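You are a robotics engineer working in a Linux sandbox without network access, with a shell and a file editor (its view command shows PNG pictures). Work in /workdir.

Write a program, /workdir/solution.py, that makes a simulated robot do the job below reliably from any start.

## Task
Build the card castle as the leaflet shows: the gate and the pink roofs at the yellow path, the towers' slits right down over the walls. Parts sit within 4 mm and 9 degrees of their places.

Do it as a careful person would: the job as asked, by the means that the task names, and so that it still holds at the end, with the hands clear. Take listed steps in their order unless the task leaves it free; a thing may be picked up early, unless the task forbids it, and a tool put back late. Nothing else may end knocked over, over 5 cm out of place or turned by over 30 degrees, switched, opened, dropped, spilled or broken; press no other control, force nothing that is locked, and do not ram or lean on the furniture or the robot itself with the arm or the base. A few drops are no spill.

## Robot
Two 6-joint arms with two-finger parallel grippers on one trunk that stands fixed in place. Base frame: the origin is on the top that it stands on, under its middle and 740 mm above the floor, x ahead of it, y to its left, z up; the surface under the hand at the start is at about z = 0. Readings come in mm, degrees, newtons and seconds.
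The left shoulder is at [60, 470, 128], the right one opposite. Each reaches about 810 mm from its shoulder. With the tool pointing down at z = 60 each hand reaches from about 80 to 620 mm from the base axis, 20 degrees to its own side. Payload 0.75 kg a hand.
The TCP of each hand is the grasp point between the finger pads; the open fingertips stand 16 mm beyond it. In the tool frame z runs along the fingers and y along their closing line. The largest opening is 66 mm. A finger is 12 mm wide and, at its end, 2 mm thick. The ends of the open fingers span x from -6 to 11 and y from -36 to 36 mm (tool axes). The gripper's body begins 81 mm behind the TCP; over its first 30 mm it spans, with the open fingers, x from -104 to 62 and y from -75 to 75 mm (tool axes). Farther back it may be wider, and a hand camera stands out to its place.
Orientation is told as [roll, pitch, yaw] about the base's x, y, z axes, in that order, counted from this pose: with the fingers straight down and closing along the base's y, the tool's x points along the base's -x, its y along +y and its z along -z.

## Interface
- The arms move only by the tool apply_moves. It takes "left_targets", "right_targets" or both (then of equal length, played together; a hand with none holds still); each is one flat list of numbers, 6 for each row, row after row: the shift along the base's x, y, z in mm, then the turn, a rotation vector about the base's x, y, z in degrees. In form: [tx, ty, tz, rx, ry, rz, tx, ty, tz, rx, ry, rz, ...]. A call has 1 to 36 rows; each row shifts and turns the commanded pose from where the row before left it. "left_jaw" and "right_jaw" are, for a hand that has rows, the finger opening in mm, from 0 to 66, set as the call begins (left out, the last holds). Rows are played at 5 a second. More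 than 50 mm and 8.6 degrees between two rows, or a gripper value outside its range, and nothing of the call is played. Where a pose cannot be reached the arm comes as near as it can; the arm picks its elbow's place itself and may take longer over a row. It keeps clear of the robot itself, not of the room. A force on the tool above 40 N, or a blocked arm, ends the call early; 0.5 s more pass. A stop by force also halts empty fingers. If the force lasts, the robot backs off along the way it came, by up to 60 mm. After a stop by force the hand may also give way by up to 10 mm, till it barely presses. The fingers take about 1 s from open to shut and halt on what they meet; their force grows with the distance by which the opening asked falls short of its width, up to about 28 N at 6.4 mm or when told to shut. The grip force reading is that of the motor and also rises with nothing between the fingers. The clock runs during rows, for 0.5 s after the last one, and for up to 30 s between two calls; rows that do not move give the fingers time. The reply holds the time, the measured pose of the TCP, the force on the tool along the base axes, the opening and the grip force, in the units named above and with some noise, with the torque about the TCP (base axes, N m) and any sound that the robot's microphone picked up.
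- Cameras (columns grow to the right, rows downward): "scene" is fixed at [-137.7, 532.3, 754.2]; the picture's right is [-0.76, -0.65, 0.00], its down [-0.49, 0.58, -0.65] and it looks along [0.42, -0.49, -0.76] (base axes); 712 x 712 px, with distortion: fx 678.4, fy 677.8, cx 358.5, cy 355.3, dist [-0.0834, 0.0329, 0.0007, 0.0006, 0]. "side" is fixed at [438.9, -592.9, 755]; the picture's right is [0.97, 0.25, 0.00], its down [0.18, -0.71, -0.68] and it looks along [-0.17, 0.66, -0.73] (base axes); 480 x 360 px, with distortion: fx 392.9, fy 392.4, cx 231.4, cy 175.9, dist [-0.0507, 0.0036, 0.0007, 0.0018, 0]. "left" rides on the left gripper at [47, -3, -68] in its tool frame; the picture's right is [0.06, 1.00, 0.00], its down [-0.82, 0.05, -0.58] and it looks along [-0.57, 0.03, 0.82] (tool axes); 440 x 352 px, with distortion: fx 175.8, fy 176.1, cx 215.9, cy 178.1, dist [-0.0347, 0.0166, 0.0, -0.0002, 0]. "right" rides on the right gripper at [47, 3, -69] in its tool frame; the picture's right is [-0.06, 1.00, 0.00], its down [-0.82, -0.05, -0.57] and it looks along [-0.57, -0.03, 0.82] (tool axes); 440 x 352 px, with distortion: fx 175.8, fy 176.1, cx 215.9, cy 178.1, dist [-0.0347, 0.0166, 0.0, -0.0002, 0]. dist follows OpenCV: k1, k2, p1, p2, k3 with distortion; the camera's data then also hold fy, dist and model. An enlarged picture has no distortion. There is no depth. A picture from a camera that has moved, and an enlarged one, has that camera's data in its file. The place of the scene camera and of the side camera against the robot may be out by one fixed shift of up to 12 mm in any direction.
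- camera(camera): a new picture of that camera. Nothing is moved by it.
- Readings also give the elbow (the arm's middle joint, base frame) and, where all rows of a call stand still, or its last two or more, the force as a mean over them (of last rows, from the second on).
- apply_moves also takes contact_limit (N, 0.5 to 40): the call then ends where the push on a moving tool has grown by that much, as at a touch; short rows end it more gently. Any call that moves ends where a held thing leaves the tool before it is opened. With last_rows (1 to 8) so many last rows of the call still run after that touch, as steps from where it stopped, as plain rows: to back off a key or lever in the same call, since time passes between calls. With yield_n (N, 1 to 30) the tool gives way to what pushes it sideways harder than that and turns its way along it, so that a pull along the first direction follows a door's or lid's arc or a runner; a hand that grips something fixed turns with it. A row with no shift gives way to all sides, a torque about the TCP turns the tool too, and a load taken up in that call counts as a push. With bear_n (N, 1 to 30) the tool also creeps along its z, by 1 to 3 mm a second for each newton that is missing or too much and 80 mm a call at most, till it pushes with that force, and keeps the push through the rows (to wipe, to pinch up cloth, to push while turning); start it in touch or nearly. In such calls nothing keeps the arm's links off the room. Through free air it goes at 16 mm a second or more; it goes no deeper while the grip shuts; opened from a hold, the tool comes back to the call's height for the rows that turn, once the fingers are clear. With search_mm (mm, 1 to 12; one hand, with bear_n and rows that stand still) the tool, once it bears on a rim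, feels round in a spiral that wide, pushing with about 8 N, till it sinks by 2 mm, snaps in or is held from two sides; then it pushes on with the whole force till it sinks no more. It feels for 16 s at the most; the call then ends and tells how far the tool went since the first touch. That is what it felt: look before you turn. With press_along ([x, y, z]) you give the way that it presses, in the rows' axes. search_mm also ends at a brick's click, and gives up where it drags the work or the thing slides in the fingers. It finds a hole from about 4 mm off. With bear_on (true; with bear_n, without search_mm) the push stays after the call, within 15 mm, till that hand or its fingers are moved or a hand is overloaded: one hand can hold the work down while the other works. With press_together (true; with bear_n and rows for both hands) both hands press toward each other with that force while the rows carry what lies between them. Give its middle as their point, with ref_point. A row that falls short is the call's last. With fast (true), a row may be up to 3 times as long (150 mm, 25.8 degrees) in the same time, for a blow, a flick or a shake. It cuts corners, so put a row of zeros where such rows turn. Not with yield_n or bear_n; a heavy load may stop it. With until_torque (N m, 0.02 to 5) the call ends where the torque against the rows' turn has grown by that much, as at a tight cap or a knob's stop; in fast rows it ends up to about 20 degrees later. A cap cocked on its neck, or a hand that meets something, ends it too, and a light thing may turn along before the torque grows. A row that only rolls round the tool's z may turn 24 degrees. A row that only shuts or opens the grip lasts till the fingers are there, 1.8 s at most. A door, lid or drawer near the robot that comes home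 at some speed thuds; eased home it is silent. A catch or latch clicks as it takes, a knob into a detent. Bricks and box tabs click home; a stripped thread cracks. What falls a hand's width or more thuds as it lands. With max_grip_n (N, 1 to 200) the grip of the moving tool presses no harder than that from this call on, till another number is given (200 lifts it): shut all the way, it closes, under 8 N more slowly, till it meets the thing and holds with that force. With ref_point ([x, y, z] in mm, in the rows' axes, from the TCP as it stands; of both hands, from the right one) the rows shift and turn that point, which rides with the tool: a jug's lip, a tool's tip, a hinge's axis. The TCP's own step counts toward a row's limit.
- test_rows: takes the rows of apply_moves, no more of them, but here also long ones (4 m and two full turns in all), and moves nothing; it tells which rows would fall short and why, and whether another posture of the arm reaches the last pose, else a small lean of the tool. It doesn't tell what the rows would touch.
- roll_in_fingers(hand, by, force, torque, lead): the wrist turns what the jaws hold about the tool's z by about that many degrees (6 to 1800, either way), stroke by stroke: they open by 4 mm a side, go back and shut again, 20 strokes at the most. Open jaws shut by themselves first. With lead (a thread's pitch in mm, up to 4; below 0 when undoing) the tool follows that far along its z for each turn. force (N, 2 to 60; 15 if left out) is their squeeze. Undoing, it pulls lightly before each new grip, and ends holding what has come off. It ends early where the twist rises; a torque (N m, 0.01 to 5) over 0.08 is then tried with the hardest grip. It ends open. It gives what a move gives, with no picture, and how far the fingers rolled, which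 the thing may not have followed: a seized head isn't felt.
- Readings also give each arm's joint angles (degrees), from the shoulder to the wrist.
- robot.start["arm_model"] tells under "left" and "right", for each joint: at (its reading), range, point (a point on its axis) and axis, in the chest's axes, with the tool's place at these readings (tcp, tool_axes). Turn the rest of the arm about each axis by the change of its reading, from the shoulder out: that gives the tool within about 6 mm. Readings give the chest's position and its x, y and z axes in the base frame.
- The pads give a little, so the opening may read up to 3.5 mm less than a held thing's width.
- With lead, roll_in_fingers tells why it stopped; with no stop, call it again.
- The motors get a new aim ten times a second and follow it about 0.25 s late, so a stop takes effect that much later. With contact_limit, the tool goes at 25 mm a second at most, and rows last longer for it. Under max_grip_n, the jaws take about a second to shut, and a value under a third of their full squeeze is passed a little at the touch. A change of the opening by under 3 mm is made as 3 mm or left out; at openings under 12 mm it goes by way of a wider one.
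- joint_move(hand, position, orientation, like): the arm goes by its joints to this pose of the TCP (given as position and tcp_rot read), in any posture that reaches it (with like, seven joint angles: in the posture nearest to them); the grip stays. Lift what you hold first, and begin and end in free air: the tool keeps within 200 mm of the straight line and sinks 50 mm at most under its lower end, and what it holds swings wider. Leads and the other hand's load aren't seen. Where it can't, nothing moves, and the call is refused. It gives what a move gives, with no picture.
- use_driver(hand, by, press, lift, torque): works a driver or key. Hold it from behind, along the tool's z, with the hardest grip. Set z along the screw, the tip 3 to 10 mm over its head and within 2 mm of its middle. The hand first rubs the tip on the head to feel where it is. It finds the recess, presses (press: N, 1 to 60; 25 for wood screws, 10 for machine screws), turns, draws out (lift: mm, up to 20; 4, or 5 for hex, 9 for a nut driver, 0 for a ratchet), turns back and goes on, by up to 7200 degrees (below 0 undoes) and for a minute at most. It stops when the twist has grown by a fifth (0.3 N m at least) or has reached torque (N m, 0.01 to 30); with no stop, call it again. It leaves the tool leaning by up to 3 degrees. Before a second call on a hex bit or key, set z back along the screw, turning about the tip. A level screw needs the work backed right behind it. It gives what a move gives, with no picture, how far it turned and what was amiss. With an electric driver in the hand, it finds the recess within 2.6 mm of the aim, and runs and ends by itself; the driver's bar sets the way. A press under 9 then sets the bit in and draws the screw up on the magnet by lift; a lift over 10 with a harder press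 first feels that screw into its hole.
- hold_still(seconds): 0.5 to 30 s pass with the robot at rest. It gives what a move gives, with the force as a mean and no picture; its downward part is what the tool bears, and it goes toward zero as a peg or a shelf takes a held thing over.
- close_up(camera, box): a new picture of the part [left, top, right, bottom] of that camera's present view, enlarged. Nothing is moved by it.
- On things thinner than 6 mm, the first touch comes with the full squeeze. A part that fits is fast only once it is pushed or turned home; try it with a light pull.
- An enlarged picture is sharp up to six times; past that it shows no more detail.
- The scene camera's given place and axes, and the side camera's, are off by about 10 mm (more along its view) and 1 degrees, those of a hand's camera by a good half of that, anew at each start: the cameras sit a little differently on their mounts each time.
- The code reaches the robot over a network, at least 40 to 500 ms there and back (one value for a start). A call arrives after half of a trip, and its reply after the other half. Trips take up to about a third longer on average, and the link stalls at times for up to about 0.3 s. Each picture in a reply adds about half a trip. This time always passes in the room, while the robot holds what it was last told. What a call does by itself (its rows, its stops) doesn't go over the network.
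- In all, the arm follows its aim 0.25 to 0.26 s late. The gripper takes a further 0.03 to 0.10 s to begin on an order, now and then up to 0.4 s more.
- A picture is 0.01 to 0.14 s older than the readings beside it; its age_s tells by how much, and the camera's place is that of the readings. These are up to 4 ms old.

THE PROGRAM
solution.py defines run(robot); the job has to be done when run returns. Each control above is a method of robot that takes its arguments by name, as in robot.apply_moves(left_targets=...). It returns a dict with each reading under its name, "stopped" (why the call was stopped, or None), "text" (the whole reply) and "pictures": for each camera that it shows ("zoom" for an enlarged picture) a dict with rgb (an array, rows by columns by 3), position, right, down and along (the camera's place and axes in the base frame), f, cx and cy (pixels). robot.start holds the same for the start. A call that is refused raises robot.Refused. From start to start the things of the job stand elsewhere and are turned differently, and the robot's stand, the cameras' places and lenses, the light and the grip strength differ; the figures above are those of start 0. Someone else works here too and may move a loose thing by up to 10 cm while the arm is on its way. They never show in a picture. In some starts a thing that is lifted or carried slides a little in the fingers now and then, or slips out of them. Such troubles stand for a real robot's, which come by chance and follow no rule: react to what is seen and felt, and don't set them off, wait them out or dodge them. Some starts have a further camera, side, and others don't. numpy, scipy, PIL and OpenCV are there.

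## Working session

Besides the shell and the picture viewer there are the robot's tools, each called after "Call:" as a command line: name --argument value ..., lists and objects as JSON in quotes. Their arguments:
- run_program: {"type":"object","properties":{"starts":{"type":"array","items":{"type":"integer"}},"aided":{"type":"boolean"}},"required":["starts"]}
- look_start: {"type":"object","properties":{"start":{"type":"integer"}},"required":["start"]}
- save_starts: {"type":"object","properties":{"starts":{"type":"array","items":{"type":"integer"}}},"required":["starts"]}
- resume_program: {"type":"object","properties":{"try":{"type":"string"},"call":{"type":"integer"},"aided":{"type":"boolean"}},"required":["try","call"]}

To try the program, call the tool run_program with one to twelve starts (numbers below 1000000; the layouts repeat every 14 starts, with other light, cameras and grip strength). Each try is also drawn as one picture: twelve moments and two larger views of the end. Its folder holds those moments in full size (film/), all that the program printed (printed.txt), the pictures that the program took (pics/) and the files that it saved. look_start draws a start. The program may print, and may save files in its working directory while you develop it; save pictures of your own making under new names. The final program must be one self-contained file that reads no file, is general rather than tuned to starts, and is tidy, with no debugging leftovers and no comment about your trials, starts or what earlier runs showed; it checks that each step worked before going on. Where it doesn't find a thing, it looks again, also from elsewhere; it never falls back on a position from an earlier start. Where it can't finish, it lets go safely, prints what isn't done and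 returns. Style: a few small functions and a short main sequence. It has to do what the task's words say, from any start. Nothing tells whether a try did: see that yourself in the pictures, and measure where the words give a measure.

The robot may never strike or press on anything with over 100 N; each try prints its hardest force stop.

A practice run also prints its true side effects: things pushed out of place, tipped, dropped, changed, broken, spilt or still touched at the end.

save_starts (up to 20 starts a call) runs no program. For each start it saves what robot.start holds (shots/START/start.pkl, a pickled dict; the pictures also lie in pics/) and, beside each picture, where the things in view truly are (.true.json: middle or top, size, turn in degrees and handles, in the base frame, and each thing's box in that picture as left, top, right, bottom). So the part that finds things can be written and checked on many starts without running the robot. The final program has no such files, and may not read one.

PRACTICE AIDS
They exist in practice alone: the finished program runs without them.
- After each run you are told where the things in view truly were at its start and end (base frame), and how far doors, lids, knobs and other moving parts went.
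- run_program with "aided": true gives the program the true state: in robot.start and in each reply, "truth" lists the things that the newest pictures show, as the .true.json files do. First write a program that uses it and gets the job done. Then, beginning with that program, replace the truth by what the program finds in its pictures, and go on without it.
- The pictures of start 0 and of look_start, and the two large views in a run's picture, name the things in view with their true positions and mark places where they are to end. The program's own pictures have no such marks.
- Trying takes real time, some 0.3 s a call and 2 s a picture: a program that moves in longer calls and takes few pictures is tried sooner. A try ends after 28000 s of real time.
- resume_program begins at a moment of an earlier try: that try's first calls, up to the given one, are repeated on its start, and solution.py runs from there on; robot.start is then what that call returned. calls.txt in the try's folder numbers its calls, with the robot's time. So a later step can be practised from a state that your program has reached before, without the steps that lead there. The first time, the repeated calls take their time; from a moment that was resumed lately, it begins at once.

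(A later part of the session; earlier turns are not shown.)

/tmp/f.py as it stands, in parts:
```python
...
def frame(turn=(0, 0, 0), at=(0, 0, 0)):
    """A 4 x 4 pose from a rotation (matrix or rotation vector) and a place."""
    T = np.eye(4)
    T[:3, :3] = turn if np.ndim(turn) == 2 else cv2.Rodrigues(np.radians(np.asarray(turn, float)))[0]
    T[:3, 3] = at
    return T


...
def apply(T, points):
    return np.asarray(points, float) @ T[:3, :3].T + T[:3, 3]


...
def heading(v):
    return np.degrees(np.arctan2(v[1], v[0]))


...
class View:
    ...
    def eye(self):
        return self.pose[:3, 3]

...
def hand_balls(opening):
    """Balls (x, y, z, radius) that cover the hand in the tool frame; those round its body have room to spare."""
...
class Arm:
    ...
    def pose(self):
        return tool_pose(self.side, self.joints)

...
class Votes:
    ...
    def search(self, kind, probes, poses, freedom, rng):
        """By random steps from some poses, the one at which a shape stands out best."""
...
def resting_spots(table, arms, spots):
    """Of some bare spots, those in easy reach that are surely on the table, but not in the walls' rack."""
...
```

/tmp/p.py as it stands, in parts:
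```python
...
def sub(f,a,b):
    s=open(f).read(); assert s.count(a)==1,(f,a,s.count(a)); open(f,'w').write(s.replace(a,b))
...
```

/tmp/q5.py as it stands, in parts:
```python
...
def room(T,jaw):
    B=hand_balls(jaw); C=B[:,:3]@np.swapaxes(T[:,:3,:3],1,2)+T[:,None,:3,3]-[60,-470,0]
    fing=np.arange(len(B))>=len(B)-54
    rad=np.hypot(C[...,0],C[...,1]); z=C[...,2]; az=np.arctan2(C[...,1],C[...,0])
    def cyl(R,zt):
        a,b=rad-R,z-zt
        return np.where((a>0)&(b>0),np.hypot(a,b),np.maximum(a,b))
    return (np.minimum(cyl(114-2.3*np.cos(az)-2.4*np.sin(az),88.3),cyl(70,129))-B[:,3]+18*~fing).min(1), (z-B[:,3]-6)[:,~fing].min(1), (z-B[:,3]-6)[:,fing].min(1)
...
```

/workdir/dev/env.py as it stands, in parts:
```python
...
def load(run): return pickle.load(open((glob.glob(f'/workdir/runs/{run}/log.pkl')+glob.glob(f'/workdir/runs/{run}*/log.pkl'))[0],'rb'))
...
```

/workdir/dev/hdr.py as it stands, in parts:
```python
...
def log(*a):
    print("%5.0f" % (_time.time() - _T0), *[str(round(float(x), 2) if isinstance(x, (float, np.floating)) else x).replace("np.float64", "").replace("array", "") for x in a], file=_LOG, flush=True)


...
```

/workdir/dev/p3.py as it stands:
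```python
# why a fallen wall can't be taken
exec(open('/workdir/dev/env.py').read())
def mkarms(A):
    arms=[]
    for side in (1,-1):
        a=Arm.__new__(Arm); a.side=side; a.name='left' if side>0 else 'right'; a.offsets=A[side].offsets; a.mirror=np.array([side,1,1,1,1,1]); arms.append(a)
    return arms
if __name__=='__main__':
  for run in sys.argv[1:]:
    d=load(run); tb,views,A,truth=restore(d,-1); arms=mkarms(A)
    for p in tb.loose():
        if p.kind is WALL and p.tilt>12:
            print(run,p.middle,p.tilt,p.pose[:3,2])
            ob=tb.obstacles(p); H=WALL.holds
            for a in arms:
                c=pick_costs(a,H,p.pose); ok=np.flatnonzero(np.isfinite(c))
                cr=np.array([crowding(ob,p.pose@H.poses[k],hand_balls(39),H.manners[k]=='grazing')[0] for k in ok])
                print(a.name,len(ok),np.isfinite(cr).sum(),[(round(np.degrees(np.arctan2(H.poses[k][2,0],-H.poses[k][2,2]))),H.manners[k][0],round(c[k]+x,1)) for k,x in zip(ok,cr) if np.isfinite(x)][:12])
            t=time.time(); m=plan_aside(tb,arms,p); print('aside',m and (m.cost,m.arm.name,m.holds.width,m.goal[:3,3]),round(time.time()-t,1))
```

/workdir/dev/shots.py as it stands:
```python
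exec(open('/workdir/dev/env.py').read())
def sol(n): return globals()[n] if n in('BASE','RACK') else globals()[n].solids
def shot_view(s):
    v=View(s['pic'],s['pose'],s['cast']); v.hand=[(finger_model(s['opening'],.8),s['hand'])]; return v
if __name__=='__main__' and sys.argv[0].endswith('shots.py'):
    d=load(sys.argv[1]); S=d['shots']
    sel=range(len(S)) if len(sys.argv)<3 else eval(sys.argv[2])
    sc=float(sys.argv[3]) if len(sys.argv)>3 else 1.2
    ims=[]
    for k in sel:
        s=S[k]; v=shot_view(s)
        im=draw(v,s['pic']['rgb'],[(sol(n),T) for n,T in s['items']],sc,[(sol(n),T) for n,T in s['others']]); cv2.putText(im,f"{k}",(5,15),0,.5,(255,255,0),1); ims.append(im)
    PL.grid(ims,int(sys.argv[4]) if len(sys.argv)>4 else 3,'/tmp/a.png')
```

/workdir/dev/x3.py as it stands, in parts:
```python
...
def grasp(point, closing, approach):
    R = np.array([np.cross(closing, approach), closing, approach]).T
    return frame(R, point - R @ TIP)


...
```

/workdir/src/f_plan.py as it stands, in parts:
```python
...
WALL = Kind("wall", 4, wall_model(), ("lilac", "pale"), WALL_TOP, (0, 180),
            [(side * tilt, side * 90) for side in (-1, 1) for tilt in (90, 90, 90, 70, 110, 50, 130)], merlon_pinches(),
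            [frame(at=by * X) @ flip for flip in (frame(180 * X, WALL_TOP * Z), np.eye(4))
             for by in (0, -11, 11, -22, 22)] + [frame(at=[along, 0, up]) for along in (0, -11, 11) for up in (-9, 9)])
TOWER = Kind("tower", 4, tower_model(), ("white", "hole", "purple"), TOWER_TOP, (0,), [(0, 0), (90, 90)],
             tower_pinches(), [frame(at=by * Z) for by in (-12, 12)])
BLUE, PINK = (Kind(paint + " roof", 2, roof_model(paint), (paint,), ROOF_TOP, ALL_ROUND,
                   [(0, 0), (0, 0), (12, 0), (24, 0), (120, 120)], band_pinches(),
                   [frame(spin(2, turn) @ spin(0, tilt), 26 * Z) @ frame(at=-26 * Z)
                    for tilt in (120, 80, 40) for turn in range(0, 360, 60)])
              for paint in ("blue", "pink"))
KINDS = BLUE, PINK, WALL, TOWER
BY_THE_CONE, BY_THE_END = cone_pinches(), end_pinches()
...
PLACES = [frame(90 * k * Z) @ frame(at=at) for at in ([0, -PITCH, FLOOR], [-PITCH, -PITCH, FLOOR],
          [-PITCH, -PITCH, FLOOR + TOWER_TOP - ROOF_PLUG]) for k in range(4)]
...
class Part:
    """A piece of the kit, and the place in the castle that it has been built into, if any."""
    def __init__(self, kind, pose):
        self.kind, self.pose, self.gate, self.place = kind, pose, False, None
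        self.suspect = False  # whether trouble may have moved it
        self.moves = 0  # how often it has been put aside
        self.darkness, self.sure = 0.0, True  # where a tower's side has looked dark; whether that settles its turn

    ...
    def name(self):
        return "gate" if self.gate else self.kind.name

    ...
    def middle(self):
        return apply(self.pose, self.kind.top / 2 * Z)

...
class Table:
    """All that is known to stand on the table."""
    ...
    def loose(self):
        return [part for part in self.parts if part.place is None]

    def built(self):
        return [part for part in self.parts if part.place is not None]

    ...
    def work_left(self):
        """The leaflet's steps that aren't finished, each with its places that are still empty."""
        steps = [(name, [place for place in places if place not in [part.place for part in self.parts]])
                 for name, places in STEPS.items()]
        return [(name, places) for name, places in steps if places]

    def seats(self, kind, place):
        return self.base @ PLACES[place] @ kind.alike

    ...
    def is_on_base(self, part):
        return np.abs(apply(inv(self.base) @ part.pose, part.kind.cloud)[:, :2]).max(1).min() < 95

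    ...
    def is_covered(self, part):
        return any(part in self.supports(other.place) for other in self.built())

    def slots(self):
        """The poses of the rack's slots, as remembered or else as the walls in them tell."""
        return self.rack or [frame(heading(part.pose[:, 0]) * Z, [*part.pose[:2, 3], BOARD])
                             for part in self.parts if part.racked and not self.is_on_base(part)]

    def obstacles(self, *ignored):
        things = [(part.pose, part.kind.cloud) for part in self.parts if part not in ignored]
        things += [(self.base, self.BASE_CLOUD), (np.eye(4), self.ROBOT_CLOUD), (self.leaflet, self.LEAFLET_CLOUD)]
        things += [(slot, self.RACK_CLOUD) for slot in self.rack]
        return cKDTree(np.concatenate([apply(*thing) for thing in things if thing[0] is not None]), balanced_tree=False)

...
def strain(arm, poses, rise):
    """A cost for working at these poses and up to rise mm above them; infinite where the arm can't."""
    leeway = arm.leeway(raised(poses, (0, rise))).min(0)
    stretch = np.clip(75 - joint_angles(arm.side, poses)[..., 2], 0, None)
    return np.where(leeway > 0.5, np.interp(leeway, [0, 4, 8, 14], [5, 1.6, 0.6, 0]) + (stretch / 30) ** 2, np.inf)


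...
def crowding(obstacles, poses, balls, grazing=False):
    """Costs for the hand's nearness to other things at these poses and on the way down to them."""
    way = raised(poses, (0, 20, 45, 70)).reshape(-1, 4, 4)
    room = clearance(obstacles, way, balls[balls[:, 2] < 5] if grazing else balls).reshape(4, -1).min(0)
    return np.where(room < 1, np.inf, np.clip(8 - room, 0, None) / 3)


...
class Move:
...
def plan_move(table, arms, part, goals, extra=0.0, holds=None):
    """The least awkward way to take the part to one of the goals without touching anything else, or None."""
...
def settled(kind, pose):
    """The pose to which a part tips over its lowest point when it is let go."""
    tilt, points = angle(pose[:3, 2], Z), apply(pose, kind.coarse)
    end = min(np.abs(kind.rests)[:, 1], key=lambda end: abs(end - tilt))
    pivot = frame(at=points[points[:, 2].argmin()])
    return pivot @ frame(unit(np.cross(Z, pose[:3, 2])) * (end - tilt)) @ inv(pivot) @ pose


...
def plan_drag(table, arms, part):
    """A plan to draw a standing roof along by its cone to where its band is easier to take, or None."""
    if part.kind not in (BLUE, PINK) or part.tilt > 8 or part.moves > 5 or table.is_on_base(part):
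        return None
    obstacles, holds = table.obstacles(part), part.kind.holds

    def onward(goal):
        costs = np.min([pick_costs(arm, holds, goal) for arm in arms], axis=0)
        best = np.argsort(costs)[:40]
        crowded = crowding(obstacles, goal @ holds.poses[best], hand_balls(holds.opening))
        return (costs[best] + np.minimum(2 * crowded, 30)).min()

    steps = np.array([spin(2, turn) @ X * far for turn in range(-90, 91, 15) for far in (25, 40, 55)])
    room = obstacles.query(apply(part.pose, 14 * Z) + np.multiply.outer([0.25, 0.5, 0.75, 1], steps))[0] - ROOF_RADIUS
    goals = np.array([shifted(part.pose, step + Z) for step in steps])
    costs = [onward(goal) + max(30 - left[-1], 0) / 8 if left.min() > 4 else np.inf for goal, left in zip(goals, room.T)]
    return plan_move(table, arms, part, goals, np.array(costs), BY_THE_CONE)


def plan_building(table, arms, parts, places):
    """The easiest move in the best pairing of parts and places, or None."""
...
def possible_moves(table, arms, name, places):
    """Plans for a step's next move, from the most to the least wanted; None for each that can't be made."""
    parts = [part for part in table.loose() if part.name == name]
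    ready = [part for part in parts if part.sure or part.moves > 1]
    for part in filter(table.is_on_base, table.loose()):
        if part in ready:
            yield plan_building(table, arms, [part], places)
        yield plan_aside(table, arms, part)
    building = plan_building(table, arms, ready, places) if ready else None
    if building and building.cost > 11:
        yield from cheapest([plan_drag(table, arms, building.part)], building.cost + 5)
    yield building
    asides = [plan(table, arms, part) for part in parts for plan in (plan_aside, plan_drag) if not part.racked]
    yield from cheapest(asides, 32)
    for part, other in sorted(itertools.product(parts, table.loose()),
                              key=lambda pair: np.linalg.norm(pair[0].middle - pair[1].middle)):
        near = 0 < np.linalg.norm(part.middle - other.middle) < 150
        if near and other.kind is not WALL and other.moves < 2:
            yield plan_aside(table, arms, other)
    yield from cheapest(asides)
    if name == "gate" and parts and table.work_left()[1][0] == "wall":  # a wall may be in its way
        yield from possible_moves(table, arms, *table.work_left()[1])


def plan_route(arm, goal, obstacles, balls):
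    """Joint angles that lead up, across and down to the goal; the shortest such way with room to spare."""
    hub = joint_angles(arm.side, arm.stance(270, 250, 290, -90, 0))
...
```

```bash
cd /workdir; awk '/== move tower \[ 249. -331/{f=1} f' runs/053_start153/log.txt | grep -v "   built" | grep -vE "^ *[0-9]+ base" | cut -c1-150 | head -75
```

```text
  580 == move tower [ 249. -331.   54.] 6 [ 246. -109.   13.] right 0.01 -20.0 293
  582 refit tower [-0.11  0.14 -0.81  0.24 -0.28 -0.32] 0.98 [319] #129
  583 refit tower [-0.    0.12 -0.22 -0.03  0.    0.11] 0.99 [313] #130
  586 gripped 42.8 7.4 [-0.19  0.01  1.87 -0.1   0.01  0.03]
  589 refit tower [ 0.33 -0.09 -0.52  0.1  -0.42  0.01] 0.98 [276] #131
  589 slits 75.42 5.86 0 1 -1
  589 refit tower [-0.01  0.01 -0.03 -0.   -0.01  2.91] 0.98 [285] #132
  601 refit wall [-1.01  0.17  0.33  0.1  -0.31 -0.03] 0.55 [78] #135
  601 refit wall [ 0.5   0.09 -0.45  1.24 -0.03  0.08] 0.88 [89] #136
  604 refit tower [ 0.   -0.14  0.02 -0.    0.05  0.02] 0.94 [233] #137
  604 slits 99.64 10.93 0 1 -1
  604 refit tower [0.01 0.01 0.   0.03 0.02 2.91] 0.94 [234] #138
  604 offset [-1.42  3.22  0.  ]
  606 refit tower [ 0.01  0.05 -0.01  0.03 -0.02  0.04] 0.96 [244] #141
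  606   insert 72 [-1.82 -0.08  2.38  0.01 -0.26 -0.02] 2
  608 refit tower [-0.   -0.01  0.   -0.    0.01 -0.01] 0.95 [244] #143
  608   insert 67 [-0.55 -0.51  1.58  0.18 -0.23  0.02] 0
  609 refit tower [ 0.01  0.   -0.01 -0.   -0.01  0.02] 0.95 [244] #145
  609   insert 62 [ 0.83  0.66  0.72  0.16 -0.12  0.09] 1
  611 refit tower [ 0.01  0.01 -0.03 -0.   -0.01  0.01] 0.95 [247] #147
  611   insert 58 [ 0.2  -0.29 -0.05 -0.1   0.06  0.08] 2
  613 refit tower [ 0.01  0.04 -0.06 -0.01 -0.02 -0.01] 0.94 [245] #149
  613   insert 54 [-0.42 -0.49 -0.97 -0.23 -0.03 -0.33] 3
  614 refit tower [ 0.02  0.03 -0.07 -0.03 -0.02 -0.02] 0.89 [237] #151
  614   insert 51 [-0.24 -0.45  0.89 -0.19 -0.11 -0.11] 3
  615 refit tower [ 0.02  0.02 -0.05 -0.02 -0.01 -0.01] 0.94 [251] #153
  615   insert 48 [-0.14  0.21  1.13 -0.01 -0.18 -0.17] 1
  617 refit tower [ 0.02  0.04 -0.06 -0.02 -0.02 -0.03] 0.93 [248] #155
  617   insert 44 [-0.09 -0.28 -1.07  0.01  0.03  0.33] 4
  619 refit tower [-0.64  0.07  0.06  0.    0.46  0.1 ] 0.96 [252] #157
  619   insert 40 [ 0.25 -2.06 -4.46 -0.42 -0.41  0.43] 8
  623 refit tower [-0.89  0.25 -4.77  0.24  0.54 -0.11] 0.19 [54] #159
  623   insert 40 [-2.26  1.25  2.66 -0.12  0.02 -0.26] 5
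  628 refit tower [-3.45 12.49  2.65  9.44  2.41  2.17] 0.92 [199] #160
  629 slits 112.9 13.47 0 1 -1
  629 refit tower [ 0.05  0.17  0.07  0.27 -0.47  2.83] 0.91 [197] #161
  639 refit wall [ 0.6  -0.13  0.05 -0.09 -4.71 -0.19] 0.93 [95] #164
  640 refit wall [-0.73 -0.17  0.14 -9.82  0.55 -0.13] 0.95 [110] #165
  642 refit tower [-0.02 -0.12  0.67  0.11  0.06 -0.01] 0.86 [228] #166
  642 slits 127.78 27.31 119 1 0
  642 refit tower [ 0.01  0.    0.   -0.    0.01  2.96] 0.87 [230] #167
  643 offset [7.7  7.35 0.  ]
  645 refit tower [ 0.03 -0.03 -0.01 -0.01 -0.02 -0.01] 0.88 [240] #170
  645   insert 72 [ 0.82  2.04  3.48  0.77 -0.37 -0.17] 2
  647 refit tower [ 0.04  0.07 -0.02  0.04 -0.02 -0.03] 0.88 [239] #172
  647   insert 67 [ 0.43 -2.02  2.16 -0.18 -0.1  -0.16] 0
  648 refit tower [-0.    0.    0.01  0.   -0.    0.01] 0.88 [240] #174
  648   insert 67 [-1.15 -0.32 -0.41 -0.19  0.08  0.05] -1
  650 refit tower [-0.14  0.26 -0.    0.19  0.11 -0.01] 0.88 [239] #176
  650   insert 62 [ 0.51 -0.63 -0.11 -0.49 -0.14 -0.04] 0
  652 refit tower [-0.13  0.31 -0.01  0.24  0.11 -0.02] 0.86 [233] #178
  652   insert 58 [ 0.24 -1.56 -1.35 -0.45  0.02  0.07] 3
  654 refit tower [-0.17  0.4  -0.04  0.27  0.14 -0.06] 0.88 [241] #180
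  654   insert 54 [ 0.55 -0.68  0.09 -0.38 -0.51 -0.06] 4
  656 refit tower [-1.12  2.72  0.11  2.01  0.85 -0.09] 0.9 [245] #182
  656   insert 51 [ 1.18 -3.37 -0.87 -2.13 -1.06  0.01] 2
  658 refit tower [-1.47  4.48  0.33  3.4   1.09  0.1 ] 0.86 [235] #184
  658   insert 48 [ 0.34 -5.06 -1.85 -3.69 -0.88  0.05] 3
  661 refit tower [-2.01  5.23  1.54  4.19  1.64  0.17] 0.87 [211] #186
  661   insert 44 [ 0.51 -6.42 -4.51 -4.75 -1.49 -0.18] 7
  664 refit tower [ 0.76  3.72  5.16  3.34 -0.18 -0.9 ] 0.53 [120] #188
  664   insert 44 [-2.41 -3.94 -4.   -3.04  0.24  1.22] 4
  669 refit tower [ 0.04  1.09 -0.01  1.34 -0.27  0.39] 0.35 [81] #190
  669   insert 44 [-1.82  1.82 -3.56  0.34 -0.06  0.12] 5
  673 refit tower [-0.39  3.87  0.29  2.63 -0.3   2.3 ] 0.84 [179] #191
  673 slits 127.78 27.31 0 1 0
  673 refit tower [ 0.    0.02  0.03  0.02 -0.01  0.09] 0.85 [181] #192
  680 refit wall [ 0.01  0.07  0.01 -0.02 -0.5   0.  ] 0.6 [43] #195
  681 refit wall [ 0.41 -0.34  0.07 -0.65 -0.11  0.01] 0.93 [165] #196
  695 refit tower [-0.04 -0.07  0.16 -0.03  0.04  0.04] 0.79 [172] #197
  695 slits 127.78 27.31 0 1 0
  696 refit tower [-0.01  0.03 -0.06  0.03 -0.02  0.09] 0.77 [161] #198
  698 offset [7.97 7.8  0.  ]
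  700 refit tower [-0.04  0.01 -0.02 -0.    0.03  0.02] 0.77 [167] #201
  700   insert 72 [-0.11  0.58  3.22  0.22 -0.18  0.12] 3
```

```bash
cd /workdir; python3 dev/shots.py 053_start153 "[135,149,155,157,159,160,180,186,188]" 1.0 3
```

```text
(no output)
```

View /tmp/a.png

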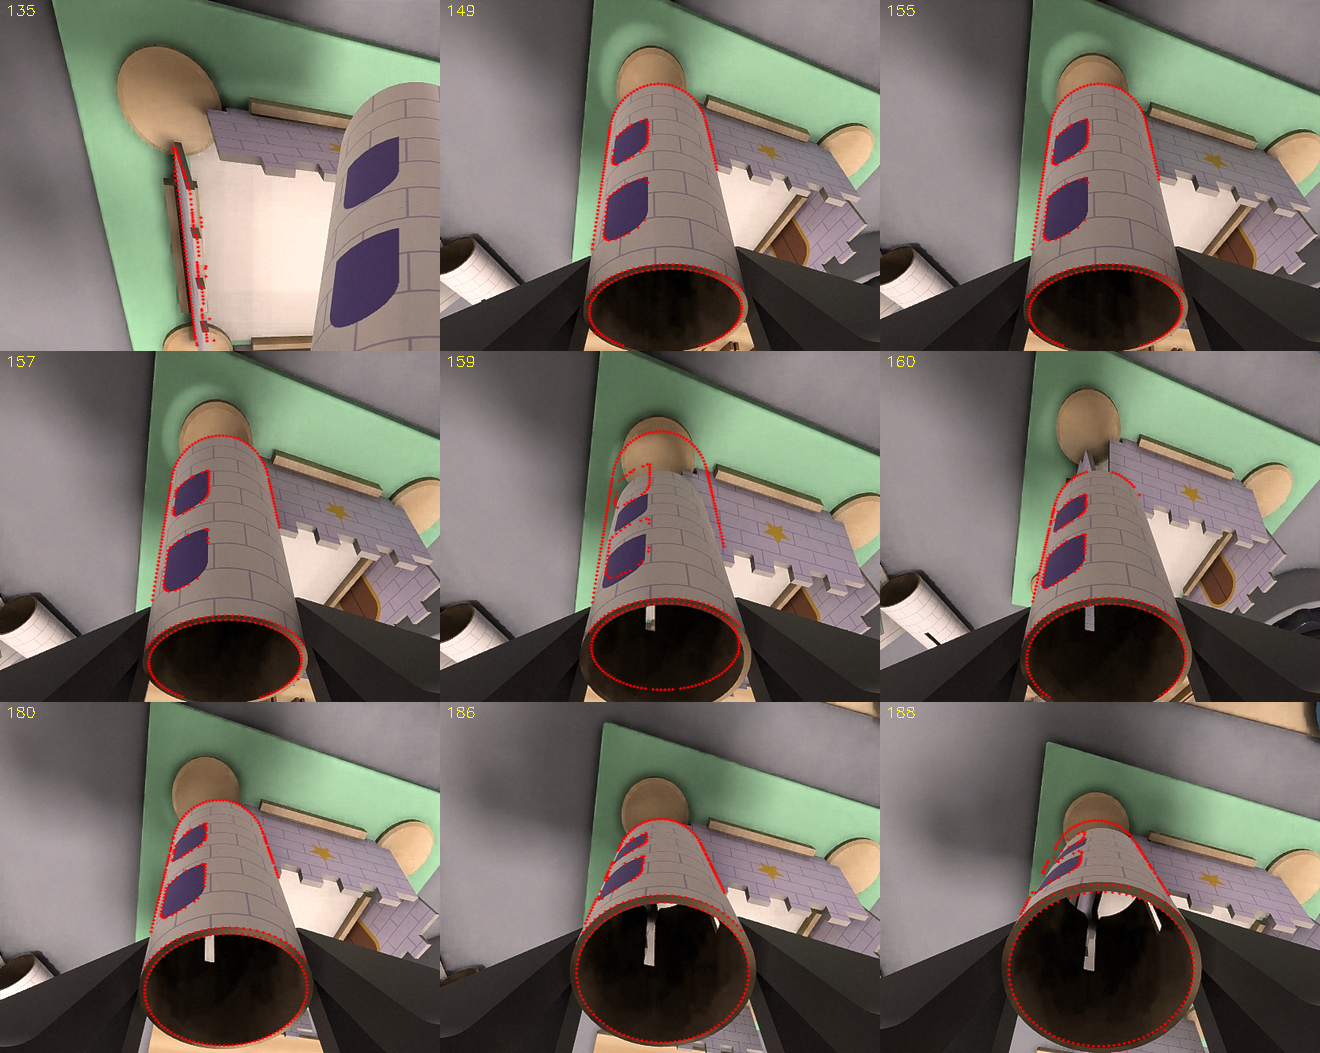

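```bash
cd /workdir; cat > dev/c5.py <<'EOF'
import glob,re,sys,numpy as np
rows=[];N=0
for f in sorted(glob.glob('runs/04[4-9]*/log.txt')+glob.glob('runs/05*/log.txt')):
    tower=False; seq=[]; off=None; first=False
    def flush():
        global N
        if not seq: return
        N+=1
        for k,(h,m,l) in enumerate(seq):
            if m[2]<-2.5 and l>=5 and h>3:
                end='ok' if seq[-1][0]==0 else 'ABORT'
                rows.append((round(h-m[2],1),f.split('/')[1],first,off,h,m[:2],m[3:],l,end)); break
    for l in open(f):
        if '== move' in l: flush(); seq=[]; tower='move tower' in l; n=0
        if not tower: continue
        if ' offset ' in l:
            flush(); seq=[]; off=[float(x) for x in re.findall(r'-?\d+\.\d*',l.split('offset')[1])][:2]; n+=1; first=n==1
        m=re.search(r'insert (\d+) \[(.*)\] (-?\d+)',l)
        if m: seq.append((int(m[1]),[float(x) for x in m[2].split()],int(m[3])))
    flush()
print(N,len(rows))
for r in sorted(rows): print(*r)
EOF
python3 dev/c5.py | cut -c1-140 | awk 'NR==1 || $3=="True"'
```

```text
272 41
39.2 046_start104 True [7.9, 8.24] 35 [-1.57, 0.26] [0.77, 0.73, 0.0] 6 ABORT
40.5 053_start172 True [-4.64, 0.86] 35 [-1.73, -1.57] [-0.64, 0.56, 0.26] 5 ABORT
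44.0 048_start136 True [0.12, -0.26] 40 [0.21, 1.54] [0.16, -0.63, -0.15] 9 ok
44.2 049_start8 True [-0.07, -0.32] 40 [1.41, -2.58] [-1.81, -1.78, -0.08] 5 ok
44.5 053_start153 True [-1.42, 3.22] 40 [0.25, -2.06] [-0.42, -0.41, 0.43] 8 ABORT
44.6 053_start165 True [-1.15, 0.8] 40 [-1.16, -1.53] [-2.13, 0.56, 0.56] 7 ok
45.1 048_start131 True [-2.86, -0.17] 40 [-2.43, 0.72] [-0.91, 1.77, -0.28] 6 ok
45.2 046_start103 True [0.53, 0.02] 40 [-0.03, 0.17] [-0.86, -0.51, 0.11] 9 ok
45.4 046_start102 True [-8.33, 0.78] 40 [-1.02, -1.32] [-0.33, -0.04, 0.76] 8 ok
45.4 048_start134 True [-1.0, -0.29] 40 [-1.46, 0.5] [0.82, 2.23, -0.21] 6 ok
46.6 048_start135 True [0.56, -7.72] 44 [0.9, 2.07] [0.82, 0.93, -0.07] 5 ok
46.7 047_start114 True [-0.2, -0.76] 44 [-2.1, -2.51] [-1.27, 2.5, -0.32] 7 ok
46.7 047_start125 True [0.01, 0.05] 44 [0.38, 1.79] [0.51, -0.19, 0.14] 7 ok
46.7 049_start8 True [0.13, -0.55] 44 [-4.06, 1.31] [0.68, 2.57, 0.87] 5 ok
46.7 053_start152 True [-0.12, -0.42] 44 [0.58, 1.36] [0.53, -0.16, 0.01] 8 ok
46.8 046_start104 True [0.39, 0.71] 44 [-0.56, -2.13] [-0.42, 1.64, 0.32] 8 ok
46.8 053_start154 True [-0.41, -0.73] 44 [1.9, -2.38] [-0.51, -0.42, -0.4] 6 ok
46.9 046_start109 True [0.13, -0.14] 44 [0.71, 2.32] [1.12, -1.7, -0.62] 5 ok
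46.9 047_start112 True [-8.01, -0.53] 44 [0.26, -2.72] [-0.52, -0.05, -0.11] 6 ok
46.9 048_start133 True [-7.92, -0.13] 44 [-2.33, -1.16] [-0.71, 0.54, -0.74] 7 ok
46.9 049_start6 True [-0.04, 0.47] 44 [-0.4, 1.76] [0.15, 0.46, -0.26] 6 ok
47.0 046_start106 True [-0.4, 0.51] 44 [1.3, 0.8] [0.33, -0.3, 0.19] 6 ok
47.1 048_start127 True [-0.67, -0.66] 44 [0.01, -3.32] [-1.04, 0.59, 0.04] 6 ok
47.1 048_start135 True [0.29, -0.13] 44 [-0.7, -1.14] [0.42, 1.78, 0.15] 6 ok
47.1 050_start138 True [0.15, -0.62] 44 [-2.67, 0.23] [-0.87, 2.5, -0.22] 5 ok
47.2 048_start134 True [-0.52, -1.16] 44 [0.16, 0.8] [0.2, 0.75, -0.04] 6 ABORT
47.2 049_start6 True [-0.49, -0.39] 44 [1.19, -2.51] [-0.6, -0.08, -0.14] 6 ok
47.4 050_start145 True [-0.35, -0.44] 44 [0.15, -0.76] [-0.43, 0.26, -0.18] 5 ok
47.5 046_start103 True [0.5, -7.87] 44 [2.79, -1.26] [-0.29, -0.18, -0.14] 5 ok
47.6 046_start107 True [0.64, -1.3] 44 [-0.35, -0.23] [-0.05, 0.3, 0.0] 7 ok
51.6 053_start152 True [-0.51, 3.36] 48 [1.35, -2.82] [-0.96, -3.22, 0.71] 6 ABORT
54.2 047_start113 True [0.0, -8.09] 51 [4.34, 0.97] [0.56, -2.11, 0.72] 7 ABORT
56.8 048_start131 True [-1.04, -1.06] 54 [3.08, 0.07] [-0.9, 1.27, -0.4] 6 ABORT
60.9 050_start144 True [-4.11, 8.1] 58 [-5.11, -0.62] [-0.98, 3.67, -0.5] 6 ABORT
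```

```bash
cd /workdir; ls /tmp/setup_*.pkl; python3 - <<'EOF'
import json,glob,re
for s in range(14):
    T={}
    for f in glob.glob(f'shots/{s}/**/*.true.json',recursive=True):
        for t in json.load(open(f)):
            if isinstance(t,dict): T[(t['name'],tuple(t['centre']))]=t
    if s==0 and T: print(list(T.values())[0])
    print(s,' | '.join(f"{n.replace('castle ','').replace('tower roof','')} {c[0]:.0f},{c[1]:.0f},{t['yaw']:.0f}" for (n,c),t in sorted(T.items()) if re.search('board|base|leaflet|roof',n) ))
EOF
```

```text
/tmp/setup_0.pkl
/tmp/setup_1.pkl
/tmp/setup_10.pkl
/tmp/setup_11.pkl
/tmp/setup_12.pkl
/tmp/setup_13.pkl
/tmp/setup_2.pkl
/tmp/setup_20.pkl
/tmp/setup_4.pkl
/tmp/setup_5.pkl
/tmp/setup_7.pkl
/tmp/setup_8.pkl
0 
1 
2 
3 
4 
5 
6 
7 
8 
9 
10 
11 
12 
13 
```

```bash
cd /workdir; find shots -name '*.true.json' | head -3; python3 - <<'EOF'
import json,glob,re
for s in range(14):
    T={}
    for f in glob.glob(f'shots/{s}/**/*.true.json',recursive=True):
        J=json.load(open(f))
        if s==0 and not T: print(str(J)[:600])
        for t in (J if isinstance(J,list) else [v for v in J.values() if isinstance(v,list)][0]):
            if isinstance(t,dict): T[(t['name'],tuple(t['centre']))]=t
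    print(s,' | '.join(f"{n.replace('castle ','').replace('tower roof','')} {c[0]:.0f},{c[1]:.0f}"+(f",{t['yaw']:.0f}" if 'roof' not in n else '') for (n,c),t in sorted(T.items()) if re.search('board|base|leaflet|roof',n) ))
EOF
```

```text
shots/3/pics/000_side.true.json
shots/3/pics/000_scene.true.json
shots/3/pics/000_right.true.json
{'time_s': 0.0, 'things': [{'name': 'castle base', 'centre': [216.0, -49.0, 10.0], 'size': [200.0, 200.0, 20.0], 'yaw': -91.0, 'tilt': 0, 'foot_top_z': [0.0, 20.0], 'box': [138, 176, 245, 262]}, {'name': 'gate wall', 'centre': [305.0, -262.0, 38.0], 'size': [106.0, 3.0, 64.0], 'yaw': 91.0, 'tilt': 0, 'foot_top_z': [6.0, 70.0], 'box': [192, 269, 211, 332]}, {'name': 'slit tower', 'centre': [125.0, -329.0, 54.0], 'size': [44.0, 44.0, 95.0], 'yaw': -120.0, 'tilt': 0, 'foot_top_z': [6.0, 101.0], 'box': [80, 283, 117, 328]}, {'name': 'pink tower roof', 'centre': [331.0, 156.0, 39.0], 'size': [52.0,
0 blue  202,112 | blue  353,271 | base 216,-49,-91 | pink  207,243 | pink  331,156 | tower board 219,214,92 | wall board 235,-263,91
1 blue  28,-286 | blue  133,-218 | base 210,-4,-92 | leaflet 443,-105,-94 | pink  44,-201 | pink  153,-305 | tower board 125,-260,-101
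2 blue  25,-323 | blue  129,-187 | base 160,-30,-90 | leaflet 438,-56,-83 | pink  7,-214 | pink  135,-324 | tower board 110,-258,-89
3 blue  26,-288 | blue  152,-215 | base 201,-26,-92 | leaflet 443,-65,-90 | pink  36,-179 | pink  142,-301 | tower board 147,-258,-97
4 blue  2,-288 | blue  125,-120 | base 182,39,-89 | pink  3,-152 | pink  117,-260 | tower board 122,-217,-96
5 blue  -8,-290 | blue  125,-167 | base 166,21,-87 | leaflet 470,-90,-85 | pink  13,-168 | pink  136,-308 | tower board 125,-210,-90
6 blue  16,-285 | blue  153,-163 | base 166,26,-90 | pink  20,-148 | pink  140,-248 | tower board 147,-205,-98 | wall board 144,264,-90
7 blue  171,227 | blue  284,319 | base 192,28,79 | pink  178,326 | pink  299,231 | tower board 173,270,88 | wall board 175,-200,90
8 blue  -17,-288 | blue  143,-200 | base 169,-32,-93 | pink  6,-196 | pink  166,-272 | tower board 137,-263,-93 | wall board 147,188,-87
9 blue  -17,-263 | blue  150,-190 | base 181,2,-93 | pink  21,-141 | pink  136,-275 | tower board 143,-232,-99 | wall board 157,214,-87
10 blue  14,-282 | blue  148,-222 | base 184,-7,-91 | leaflet 461,-93,-96 | pink  0,-174 | pink  145,-345 | tower board 144,-264,-95 | wall board 157,210,-94
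11 blue  2,-330 | blue  105,-212 | base 173,-42,85 | pink  7,-256 | pink  104,-298 | tower board 104,-255,-91 | wall board 108,202,-90
12 blue  4,-257 | blue  125,-167 | base 160,20,-90 | leaflet 432,4,-105 | pink  44,-112 | pink  125,-253 | tower board 125,-210,-90
13 blue  3,-309 | blue  134,-193 | base 184,-36,-91 | leaflet 509,-66,-84 | pink  22,-195 | pink  134,-275 | tower board 135,-256,-88
```

```bash
cd /workdir; cat > dev/mc.py <<'EOF'
# planner on jittered layouts
exec(open('/workdir/dev/p3.py').read().split("if __name__")[0])
from multiprocessing import Pool
def log(*a): pass
def make(seed):
    rng=np.random.default_rng(seed)
    while True:
        s=rng.choice([0,1,2,4,5,7,8,10,11,12,13,20])
        tb=Table(); base,tb.leaflet,P,flat=pickle.load(open(f'/tmp/setup_{s}.pkl','rb'))
        def jit(at,mm,deg): return frame(at=np.r_[rng.normal(0,mm,2),0]+at*[1,1,0])@frame(rng.normal(0,deg)*Z)@frame(at=-at*[1,1,0])
        parts=[]
        for n,p,g in P:
            q=Part({k.name:k for k in KINDS}[n],p); q.gate=g; parts.append(q)
        W=[p for p in parts if p.kind is WALL]; R=[p for p in parts if p.kind in (BLUE,PINK)]
        Jb=jit(base[:3,3],8,3); tb.base=Jb@base
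        Jw=jit(np.mean([p.middle for p in W],0),8,2); Jr=jit(np.mean([p.middle for p in R],0),10,3)
        for p in parts:
            if p.kind is WALL: p.pose=Jw@p.pose
            elif p.kind is TOWER: p.pose=jit(p.middle,12,40)@(Jb if tb.is_on_base(p) else np.eye(4))@p.pose
            else: p.pose=jit(p.middle,7,0)@Jr@p.pose
        tb.parts=parts; tb.rack=tb.slots()
        ok=True
        for p in parts:
            if p.kind is not WALL:
                c=apply(p.pose,p.kind.coarse); c=c[c[:,2]>22]
                ok&=tb.obstacles(p).query(c)[0].min()>(8 if p.kind is TOWER else 5)
        ok&=min(p.middle[0] for p in R)>-28
        if ok: return s,tb,flat
class A0: offsets=np.zeros(6)
def one(seed):
    s,tb,flat=make(seed); rng=np.random.default_rng(seed)
    A={k:A0() for k in (1,-1)}
    for a in A.values(): a.offsets=rng.normal(0,[1,.3,.3,2,2,2])
    arms=mkarms(A); tb.spots=resting_spots(tb,arms,flat); out=[]; t0=time.time(); worst=0
    while tb.work_left() and len(out)<26:
        m=next(filter(None,possible_moves(tb,arms,*tb.work_left()[0])),None)
        if m is None: out.append('NONE '+str([(p.name[0],*map(int,p.middle[:2]),int(p.tilt)) for p in tb.loose() if p.name==tb.work_left()[0][0]])); break
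        lean=np.degrees(np.arctan2(m.grasp[2,0],-m.grasp[2,2]))
        if m.place is None or m.cost>11:
            out.append(f"{m.part.name[0]}({m.part.middle[0]:.0f},{m.part.middle[1]:.0f}){m.place if m.place is not None else '>(%.0f,%.0f)'%(*m.goal[:2,3],)}:{m.cost:.0f}/{lean:.0f}"+(m.manner[0].upper() if m.manner!='plain' else '')+'L'*int(m.part.tilt>30))
        m.part.pose,m.part.place=(m.goal if m.place is not None else settled(m.part.kind,m.goal)),m.place; m.part.moves+=m.place is None
    r=f"{seed} L{s} {'OK' if not tb.work_left() else 'FAIL'} "+' '.join(out)+f" {time.time()-t0:.0f}s"
    print(r,flush=True)
if __name__=='__main__':
    with Pool(2) as P: P.map(one,eval(sys.argv[1]),1)
EOF
OMP_NUM_THREADS=1 timeout 570 python3 dev/mc.py "range(60)" > /tmp/mc.txt 2>&1; cut -c1-230 /tmp/mc.txt
```

```text
1 L7 FAIL t(8,-138)>(264,-402):4/-50 NONE [('t', -61, 268, 89)] 18s
0 L13 OK t(361,90)>(326,496):24/-105L t(300,456)>(324,210):2/-45L 27s
2 L4 OK  10s
4 L20 OK  8s
3 L1 OK t(306,-163)>(288,-426):9/-75L 19s
5 L11 OK b(7,-323)>(31,-317):16/-45D 15s
7 L20 OK  10s
6 L7 OK t(-45,284)>(290,425):36/135L t(270,468)>(263,479):20/-105L 18s
8 L4 OK  8s
9 L13 OK  8s
11 L1 OK t(300,-321)5:15/60L t(287,-151)>(288,-456):11/-75L 20s
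10 L2 OK t(130,94)>(295,384):20/-105L t(314,-303)>(312,-390):3/-50L 26s
13 L13 OK  9s
12 L10 OK t(227,-138)>(306,-456):1/-45L p(-18,-176)>(227,-256):10/-70 29s
15 L7 FAIL NONE [('t', -54, 259, 89)] 6s
14 L1 OK t(312,-160)>(267,-368):20/-90L 21s
16 L20 OK  9s
18 L1 OK t(289,-163)>(239,-474):19/-90L t(270,-438)>(300,-390):7/-75L 24s
19 L7 OK t(-53,258)>(267,466):49/-135L t(234,432)>(246,432):16/-75L 16s
20 L5 OK t(224,-381)>(300,-468):14/-75L 17s
17 L13 FAIL t(366,93)>(396,-384):9/-55L p(17,-226)>(240,-282):2/-40 p(127,-308)>(342,-450):1/-15 NONE [('b', -7, -340, 1)] 67s
21 L4 OK  9s
23 L0 FAIL NONE [('t', -5, 190, 89)] 9s
24 L4 OK  8s
25 L8 OK  8s
22 L5 OK t(215,-362)>(360,-426):10/-75L t(311,-88)>(333,-387):21/-105L t(348,-432)>(306,-378):10/-75L 45s
26 L13 OK t(360,78)>(396,468):9/-75L 17s
27 L0 OK t(30,196)>(310,398):23/135L t(300,444)>(324,372):11/60L 22s
29 L20 OK  6s
28 L13 OK t(358,93)>(326,490):24/-90L t(300,450)>(354,204):2/-45L b(-15,-321)>(37,-308):7/-45D 39s
30 L1 OK t(299,-173)>(298,-373):19/-105L t(300,-420)>(276,-390):7/-75L 20s
31 L8 OK  11s
33 L7 OK t(-35,264)>(283,386):32/135L t(270,432)>(264,432):11/60L 13s
32 L13 OK t(373,103)>(360,-336):8/-50L b(2,-329)>(29,-302):8/-45D 22s
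34 L0 OK t(7,202)>(320,461):27/135L 9s
36 L0 OK t(7,198)>(338,389):26/135L 11s
35 L1 OK t(300,-130)>(239,-436):19/-90L 24s
37 L4 OK  6s
38 L8 OK  5s
39 L20 OK  6s
40 L8 OK  5s
41 L20 OK  5s
42 L20 OK  5s
43 L8 OK  5s
45 L20 OK  5s
44 L11 OK b(-11,-317)>(36,-290):14/-45D 9s
47 L11 OK b(8,-313)>(46,-303):9/-35D 9s
46 L8 OK p(7,-196)>(420,-468):4/-45 18s
49 L0 OK t(24,197)>(355,414):26/135L t(324,378)>(288,378):7/-75L 10s
48 L5 OK t(318,-74)>(344,-449):20/-105L 19s
51 L20 OK  5s
50 L0 OK t(19,219)>(335,460):28/135L t(324,414)>(282,408):3/-55L 12s
52 L20 OK  6s
54 L4 OK  5s
53 L0 OK t(-17,210)>(239,354):30/135L 9s
56 L5 OK t(323,-76)>(252,-379):21/-90L 13s
55 L20 FAIL t(187,210)>(288,384):0/-20 t(196,328)>(366,468):0/-20 NONE [('w', 145, 269, 0)] 16s
58 L8 OK  6s
57 L0 OK t(19,202)>(334,438):42/-90L t(312,396)>(288,390):6/-75L 13s
59 L0 OK t(13,173)>(274,332):24/135L 10s
```

```bash
cd /workdir; cat > dev/mc2.py <<'EOF'
exec(open('/workdir/dev/mc.py').read().split("if __name__=='__main__':\n    with")[0])
for seed in eval(sys.argv[1]):
    s,tb,flat=make(seed); rng=np.random.default_rng(seed)
    A={k:A0() for k in (1,-1)}
    for a in A.values(): a.offsets=rng.normal(0,[1,.3,.3,2,2,2])
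    arms=mkarms(A)
    print(seed,s,'base',tb.base[:3,3],heading(tb.base[:3,0]),[a.offsets[0] for a in arms])
    for p in tb.parts:
        if p.kind is TOWER and p.tilt>30: print('  ',p.middle,heading(p.pose[:3,2]))
    for place in range(4):
        ob=tb.obstacles(); H=WALL.holds
        P=(tb.seats(WALL,place)[:,None]@H.poses).reshape(-1,4,4)
        for a in arms:
            c=strain(a,P,28); ok=np.isfinite(c); cr=crowding(ob,P[ok],hand_balls(39)) if ok.any() else np.array([])
            print('   place',place,a.name,ok.sum(),np.isfinite(cr).sum(),end='')
        print()
EOF
OMP_NUM_THREADS=1 python3 dev/mc2.py "[55,23,15,1]"; python3 - <<'EOF'
import pickle,numpy as np
np.set_printoptions(suppress=True,precision=1)
for s in (0,7):
    b,l,P,f=pickle.load(open(f'/tmp/setup_{s}.pkl','rb'))
    for n,p,g in P:
        if n=='tower': print(s,p[:3,3]+47*p[:3,2],np.degrees(np.arctan2(p[1,2],p[0,2])).round(),p[2,2].round(2))
EOF
```

```text
55 20 base [136.94  24.04  -0.03] -85.4128490054728 [np.float64(0.8422613160907125), np.float64(1.4998616202102704)]
   place 0 left 232 142   place 0 right 212 148
   place 1 left 0 0   place 1 right 202 108
   place 2 left 266 184   place 2 right 140 136
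   place 3 left 30 26   place 3 right 66 54
23 0 base [220.96 -49.92  -0.19] -97.75889989859037 [np.float64(0.5532605888887387), np.float64(0.9099212170226342)]
   [ -5.18 190.07  22.98] -96.31635711889423
   place 0 left 104 104   place 0 right 292 210
   place 1 left 298 182   place 1 right 390 278
   place 2 left 52 52   place 2 right 306 300
   place 3 left 374 258   place 3 right 204 200
15 7 base [188.95  28.62   0.05] 82.05964091507559 [np.float64(-1.4308730228590871), np.float64(-1.4435313882996355)]
   [-54.47 259.5   23.53] -138.4674756046385
   place 0 left 194 194   place 0 right 182 180
   place 1 left 396 314   place 1 right 42 42
   place 2 left 234 192   place 2 right 232 164
   place 3 left 318 218   place 3 right 98 88
1 7 base [191.82  30.14   0.05] 75.21527030446343 [np.float64(0.345584192064786), np.float64(-0.5369532353602852)]
   [-61.16 268.68  23.53] -104.69713254292502
   place 0 left 148 148   place 0 right 264 250
   place 1 left 380 272   place 1 right 20 20
   place 2 left 202 184   place 2 right 256 174
   place 3 left 344 192   place 3 right 34 34
0 [ 160.4 -216.8   54.1] -88.0 1.0
0 [111.2 292.8  53.1] 3.0 1.0
0 [ 127.4 -328.5   55. ] 37.0 1.0
0 [ 14.8 195.3  23. ] -169.0 0.01
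7 [ 36.8 232.2  53.5] 85.0 1.0
7 [  30.6 -136.1   54.3] 153.0 1.0
7 [  93.8 -331.8   46.4] -136.0 1.0
7 [-47.3 273.2  23.5] 174.0 0.01
```

```bash
cd /workdir; cat > dev/mc3.py <<'EOF'
exec(open('/workdir/dev/mc.py').read().split("if __name__=='__main__':\n    with")[0])
A={k:A0() for k in (1,-1)}; arms=mkarms(A)
for kind,ai,places in ((WALL,0,range(4)),(BLUE,1,range(8,12))):
  for yaw in (-98,-94,-90,-86,-82):
    print(kind.name,'yaw',yaw)
    for x in (150,160,170,185):
        row=[]
        for y in (-60,-40,-20,0,20,45):
            tb=Table(); tb.base=frame(yaw*Z,[x,y,0]); H=kind.holds
            if kind is BLUE:
                for k in range(8): tb.parts.append(Part(WALL if k<4 else TOWER,tb.base@PLACES[k]))
            ob=tb.obstacles(); r=[]
            for place in places:
                P=(tb.seats(kind,place)[:2,None]@H.poses).reshape(-1,4,4)
                c=strain(arms[ai],P,28)+np.tile(H.costs,2); ok=np.isfinite(c)
                r.append((c[ok]+crowding(ob,P[ok],hand_balls(H.opening))).min() if ok.any() else np.inf)
            row.append('%5.1f(%d)'%(max(r),np.argmax(r)))
        print('  ',x,*row)
    if kind is BLUE: break
EOF
OMP_NUM_THREADS=1 python3 dev/mc3.py
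```

```text
Still running in the background as job /tmp/bash_jobs.1000/77d055147a1e (pid 2661).
```

```bash
cat /tmp/bash_jobs.1000/77d055147a1e/stdout /tmp/bash_jobs.1000/77d055147a1e/stderr | head -50; top -bn1 | head -12
```

```text
top - 09:42:28 up 13:06,  0 users,  load average: 1.02, 1.03, 1.53
Tasks: 82 total, 2 running, 80 sleep, 0 d-sleep, 0 stopped, 0 zombie
%Cpu(s): 50.0 us,  2.4 sy,  0.0 ni, 45.2 id,  0.0 wa,  0.0 hi,  0.0 si,  2.4 st 
MiB Mem :   3984.7 total,   3396.1 free,    515.2 used,    359.7 buff/cache     
MiB Swap:      0.0 total,      0.0 free,      0.0 used.   3469.6 avail Mem 

  PID USER      PR  NI    VIRT    RES    SHR S  %CPU  %MEM     TIME+ COMMAND
 2664 agent     20   0  453756 137744  53072 R  97.8   3.4   9:20.12 python3.13
  441 root      20   0   33932  16384   3388 S   4.9   0.4   5:27.87 python3.13
    1 root      10 -10   68232  15692   9900 S   0.0   0.4   7:10.37 process_a+
    2 root      20   0       0      0      0 S   0.0   0.0   0:00.02 kthreadd
    3 root      20   0       0      0      0 S   0.0   0.0   0:00.00 pool_work+
```

```bash
cat /tmp/bash_jobs.1000/77d055147a1e/stdout
```

```text
wall yaw -98
   150   6.4(1)   5.8(1)   5.2(1)   4.5(1)   4.1(1)   3.6(1)
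   160   5.4(1)   4.8(1)   4.2(1)   3.7(1)   3.4(1)   2.6(1)
   170   4.4(1)   4.0(1)   3.6(1)   3.1(1)   2.6(1)   2.1(1)
   185   3.5(2)   2.8(1)   2.4(1)   2.1(1)   1.8(1)   1.5(1)
wall yaw -94
   150   6.9(1)   6.4(1)   5.8(1)   5.1(1)   4.3(1)   3.7(1)
   160   5.9(1)   5.3(1)   4.7(1)   4.1(1)   3.7(1)   3.3(1)
   170   4.9(1)   4.3(1)   3.8(1)   3.4(1)   3.0(1)   2.3(1)
   185   3.7(1)   3.4(1)   2.8(1)   2.3(1)   1.9(1)   1.6(1)
wall yaw -90
   150  12.9(1)   6.9(1)   6.3(1)   5.7(1)   5.1(1)   4.1(1)
   160   6.4(1)   5.9(1)   5.2(1)   4.6(1)   3.9(1)   3.4(1)
   170   5.4(1)   4.8(1)   4.2(1)   3.7(1)   3.3(1)   2.9(1)
   185   4.0(1)   3.5(1)   3.2(1)   2.8(1)   2.2(1)   1.7(1)
wall yaw -86
   150   inf(1)   inf(1)  16.3(1)   6.3(1)   5.6(1)   4.7(1)
   160   7.0(1)   6.3(1)   5.8(1)   5.1(1)   4.4(1)   3.6(1)
   170   5.9(1)   5.3(1)   4.7(1)   4.0(1)   3.4(1)   3.1(1)
   185   4.4(1)   3.8(1)   3.4(1)   3.1(1)   2.6(1)   1.9(1)
wall yaw -82
   150   inf(1)   inf(1)   inf(1)  20.3(1)   6.1(1)   5.3(1)
   160   inf(1)   inf(1)   6.2(1)   5.6(1)   5.0(1)   4.1(1)
   170   6.2(1)   5.7(1)   5.1(1)   4.5(1)   3.8(1)   3.2(1)
   185   4.8(1)   4.2(1)   3.6(1)   3.2(1)   2.9(1)   2.3(1)
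blue roof yaw -98
   150   1.8(0)   2.0(0)   2.2(0)   2.4(0)   2.7(0)   3.2(0)
   160   1.5(0)   1.7(0)   1.9(0)   2.1(0)   2.4(0)   2.9(0)
   170   1.2(0)   1.4(0)   1.6(0)   1.9(0)   2.2(0)   2.6(0)
   185   0.9(0)   1.1(0)   1.3(0)   1.5(0)   1.8(0)   2.3(0)
```

```bash
cd /workdir; python3 - <<'EOF'
exec(open('/tmp/p.py').read())
f='src/f_plan.py'
sub(f,'''    costs = [onward(goal) + max(30 - left[-1], 0) / 8 if left.min() > 4 else np.inf for goal, left in zip(goals, room.T)]
    return plan_move(table, arms, part, goals, np.array(costs), BY_THE_CONE)
''','''    costs = [onward(goal) if free else np.inf for goal, free in zip(goals, room.min(0) > 4)]
    return plan_move(table, arms, part, goals, costs + np.clip(30 - room[-1], 0, None) / 8, BY_THE_CONE)
''')
sub(f,'''        yield from possible_moves(table, arms, *table.work_left()[1])
''','''        yield from possible_moves(table, arms, *table.work_left()[1])
    for part in table.built() * bool(parts):  # the other arm may take it on and so make an easier place free
        if part.name == name and part.moves < 2 and not table.is_covered(part):
            yield plan_building(table, arms, [part], places)
''')
sub(f,'''        self.moves = 0  # how often it has been put aside
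''','''        self.moves = 0  # how often it has been moved
''')
f='src/h_main.py'
EOF
grep -n "moves" src/g_act.py src/h_main.py src/f_see.py
```

```text
src/g_act.py:360:        move = next(filter(None, possible_moves(table, arms, *table.work_left()[0])), None)
src/g_act.py:390:    move.part.suspect, move.part.moves = False, move.part.moves + 1
```

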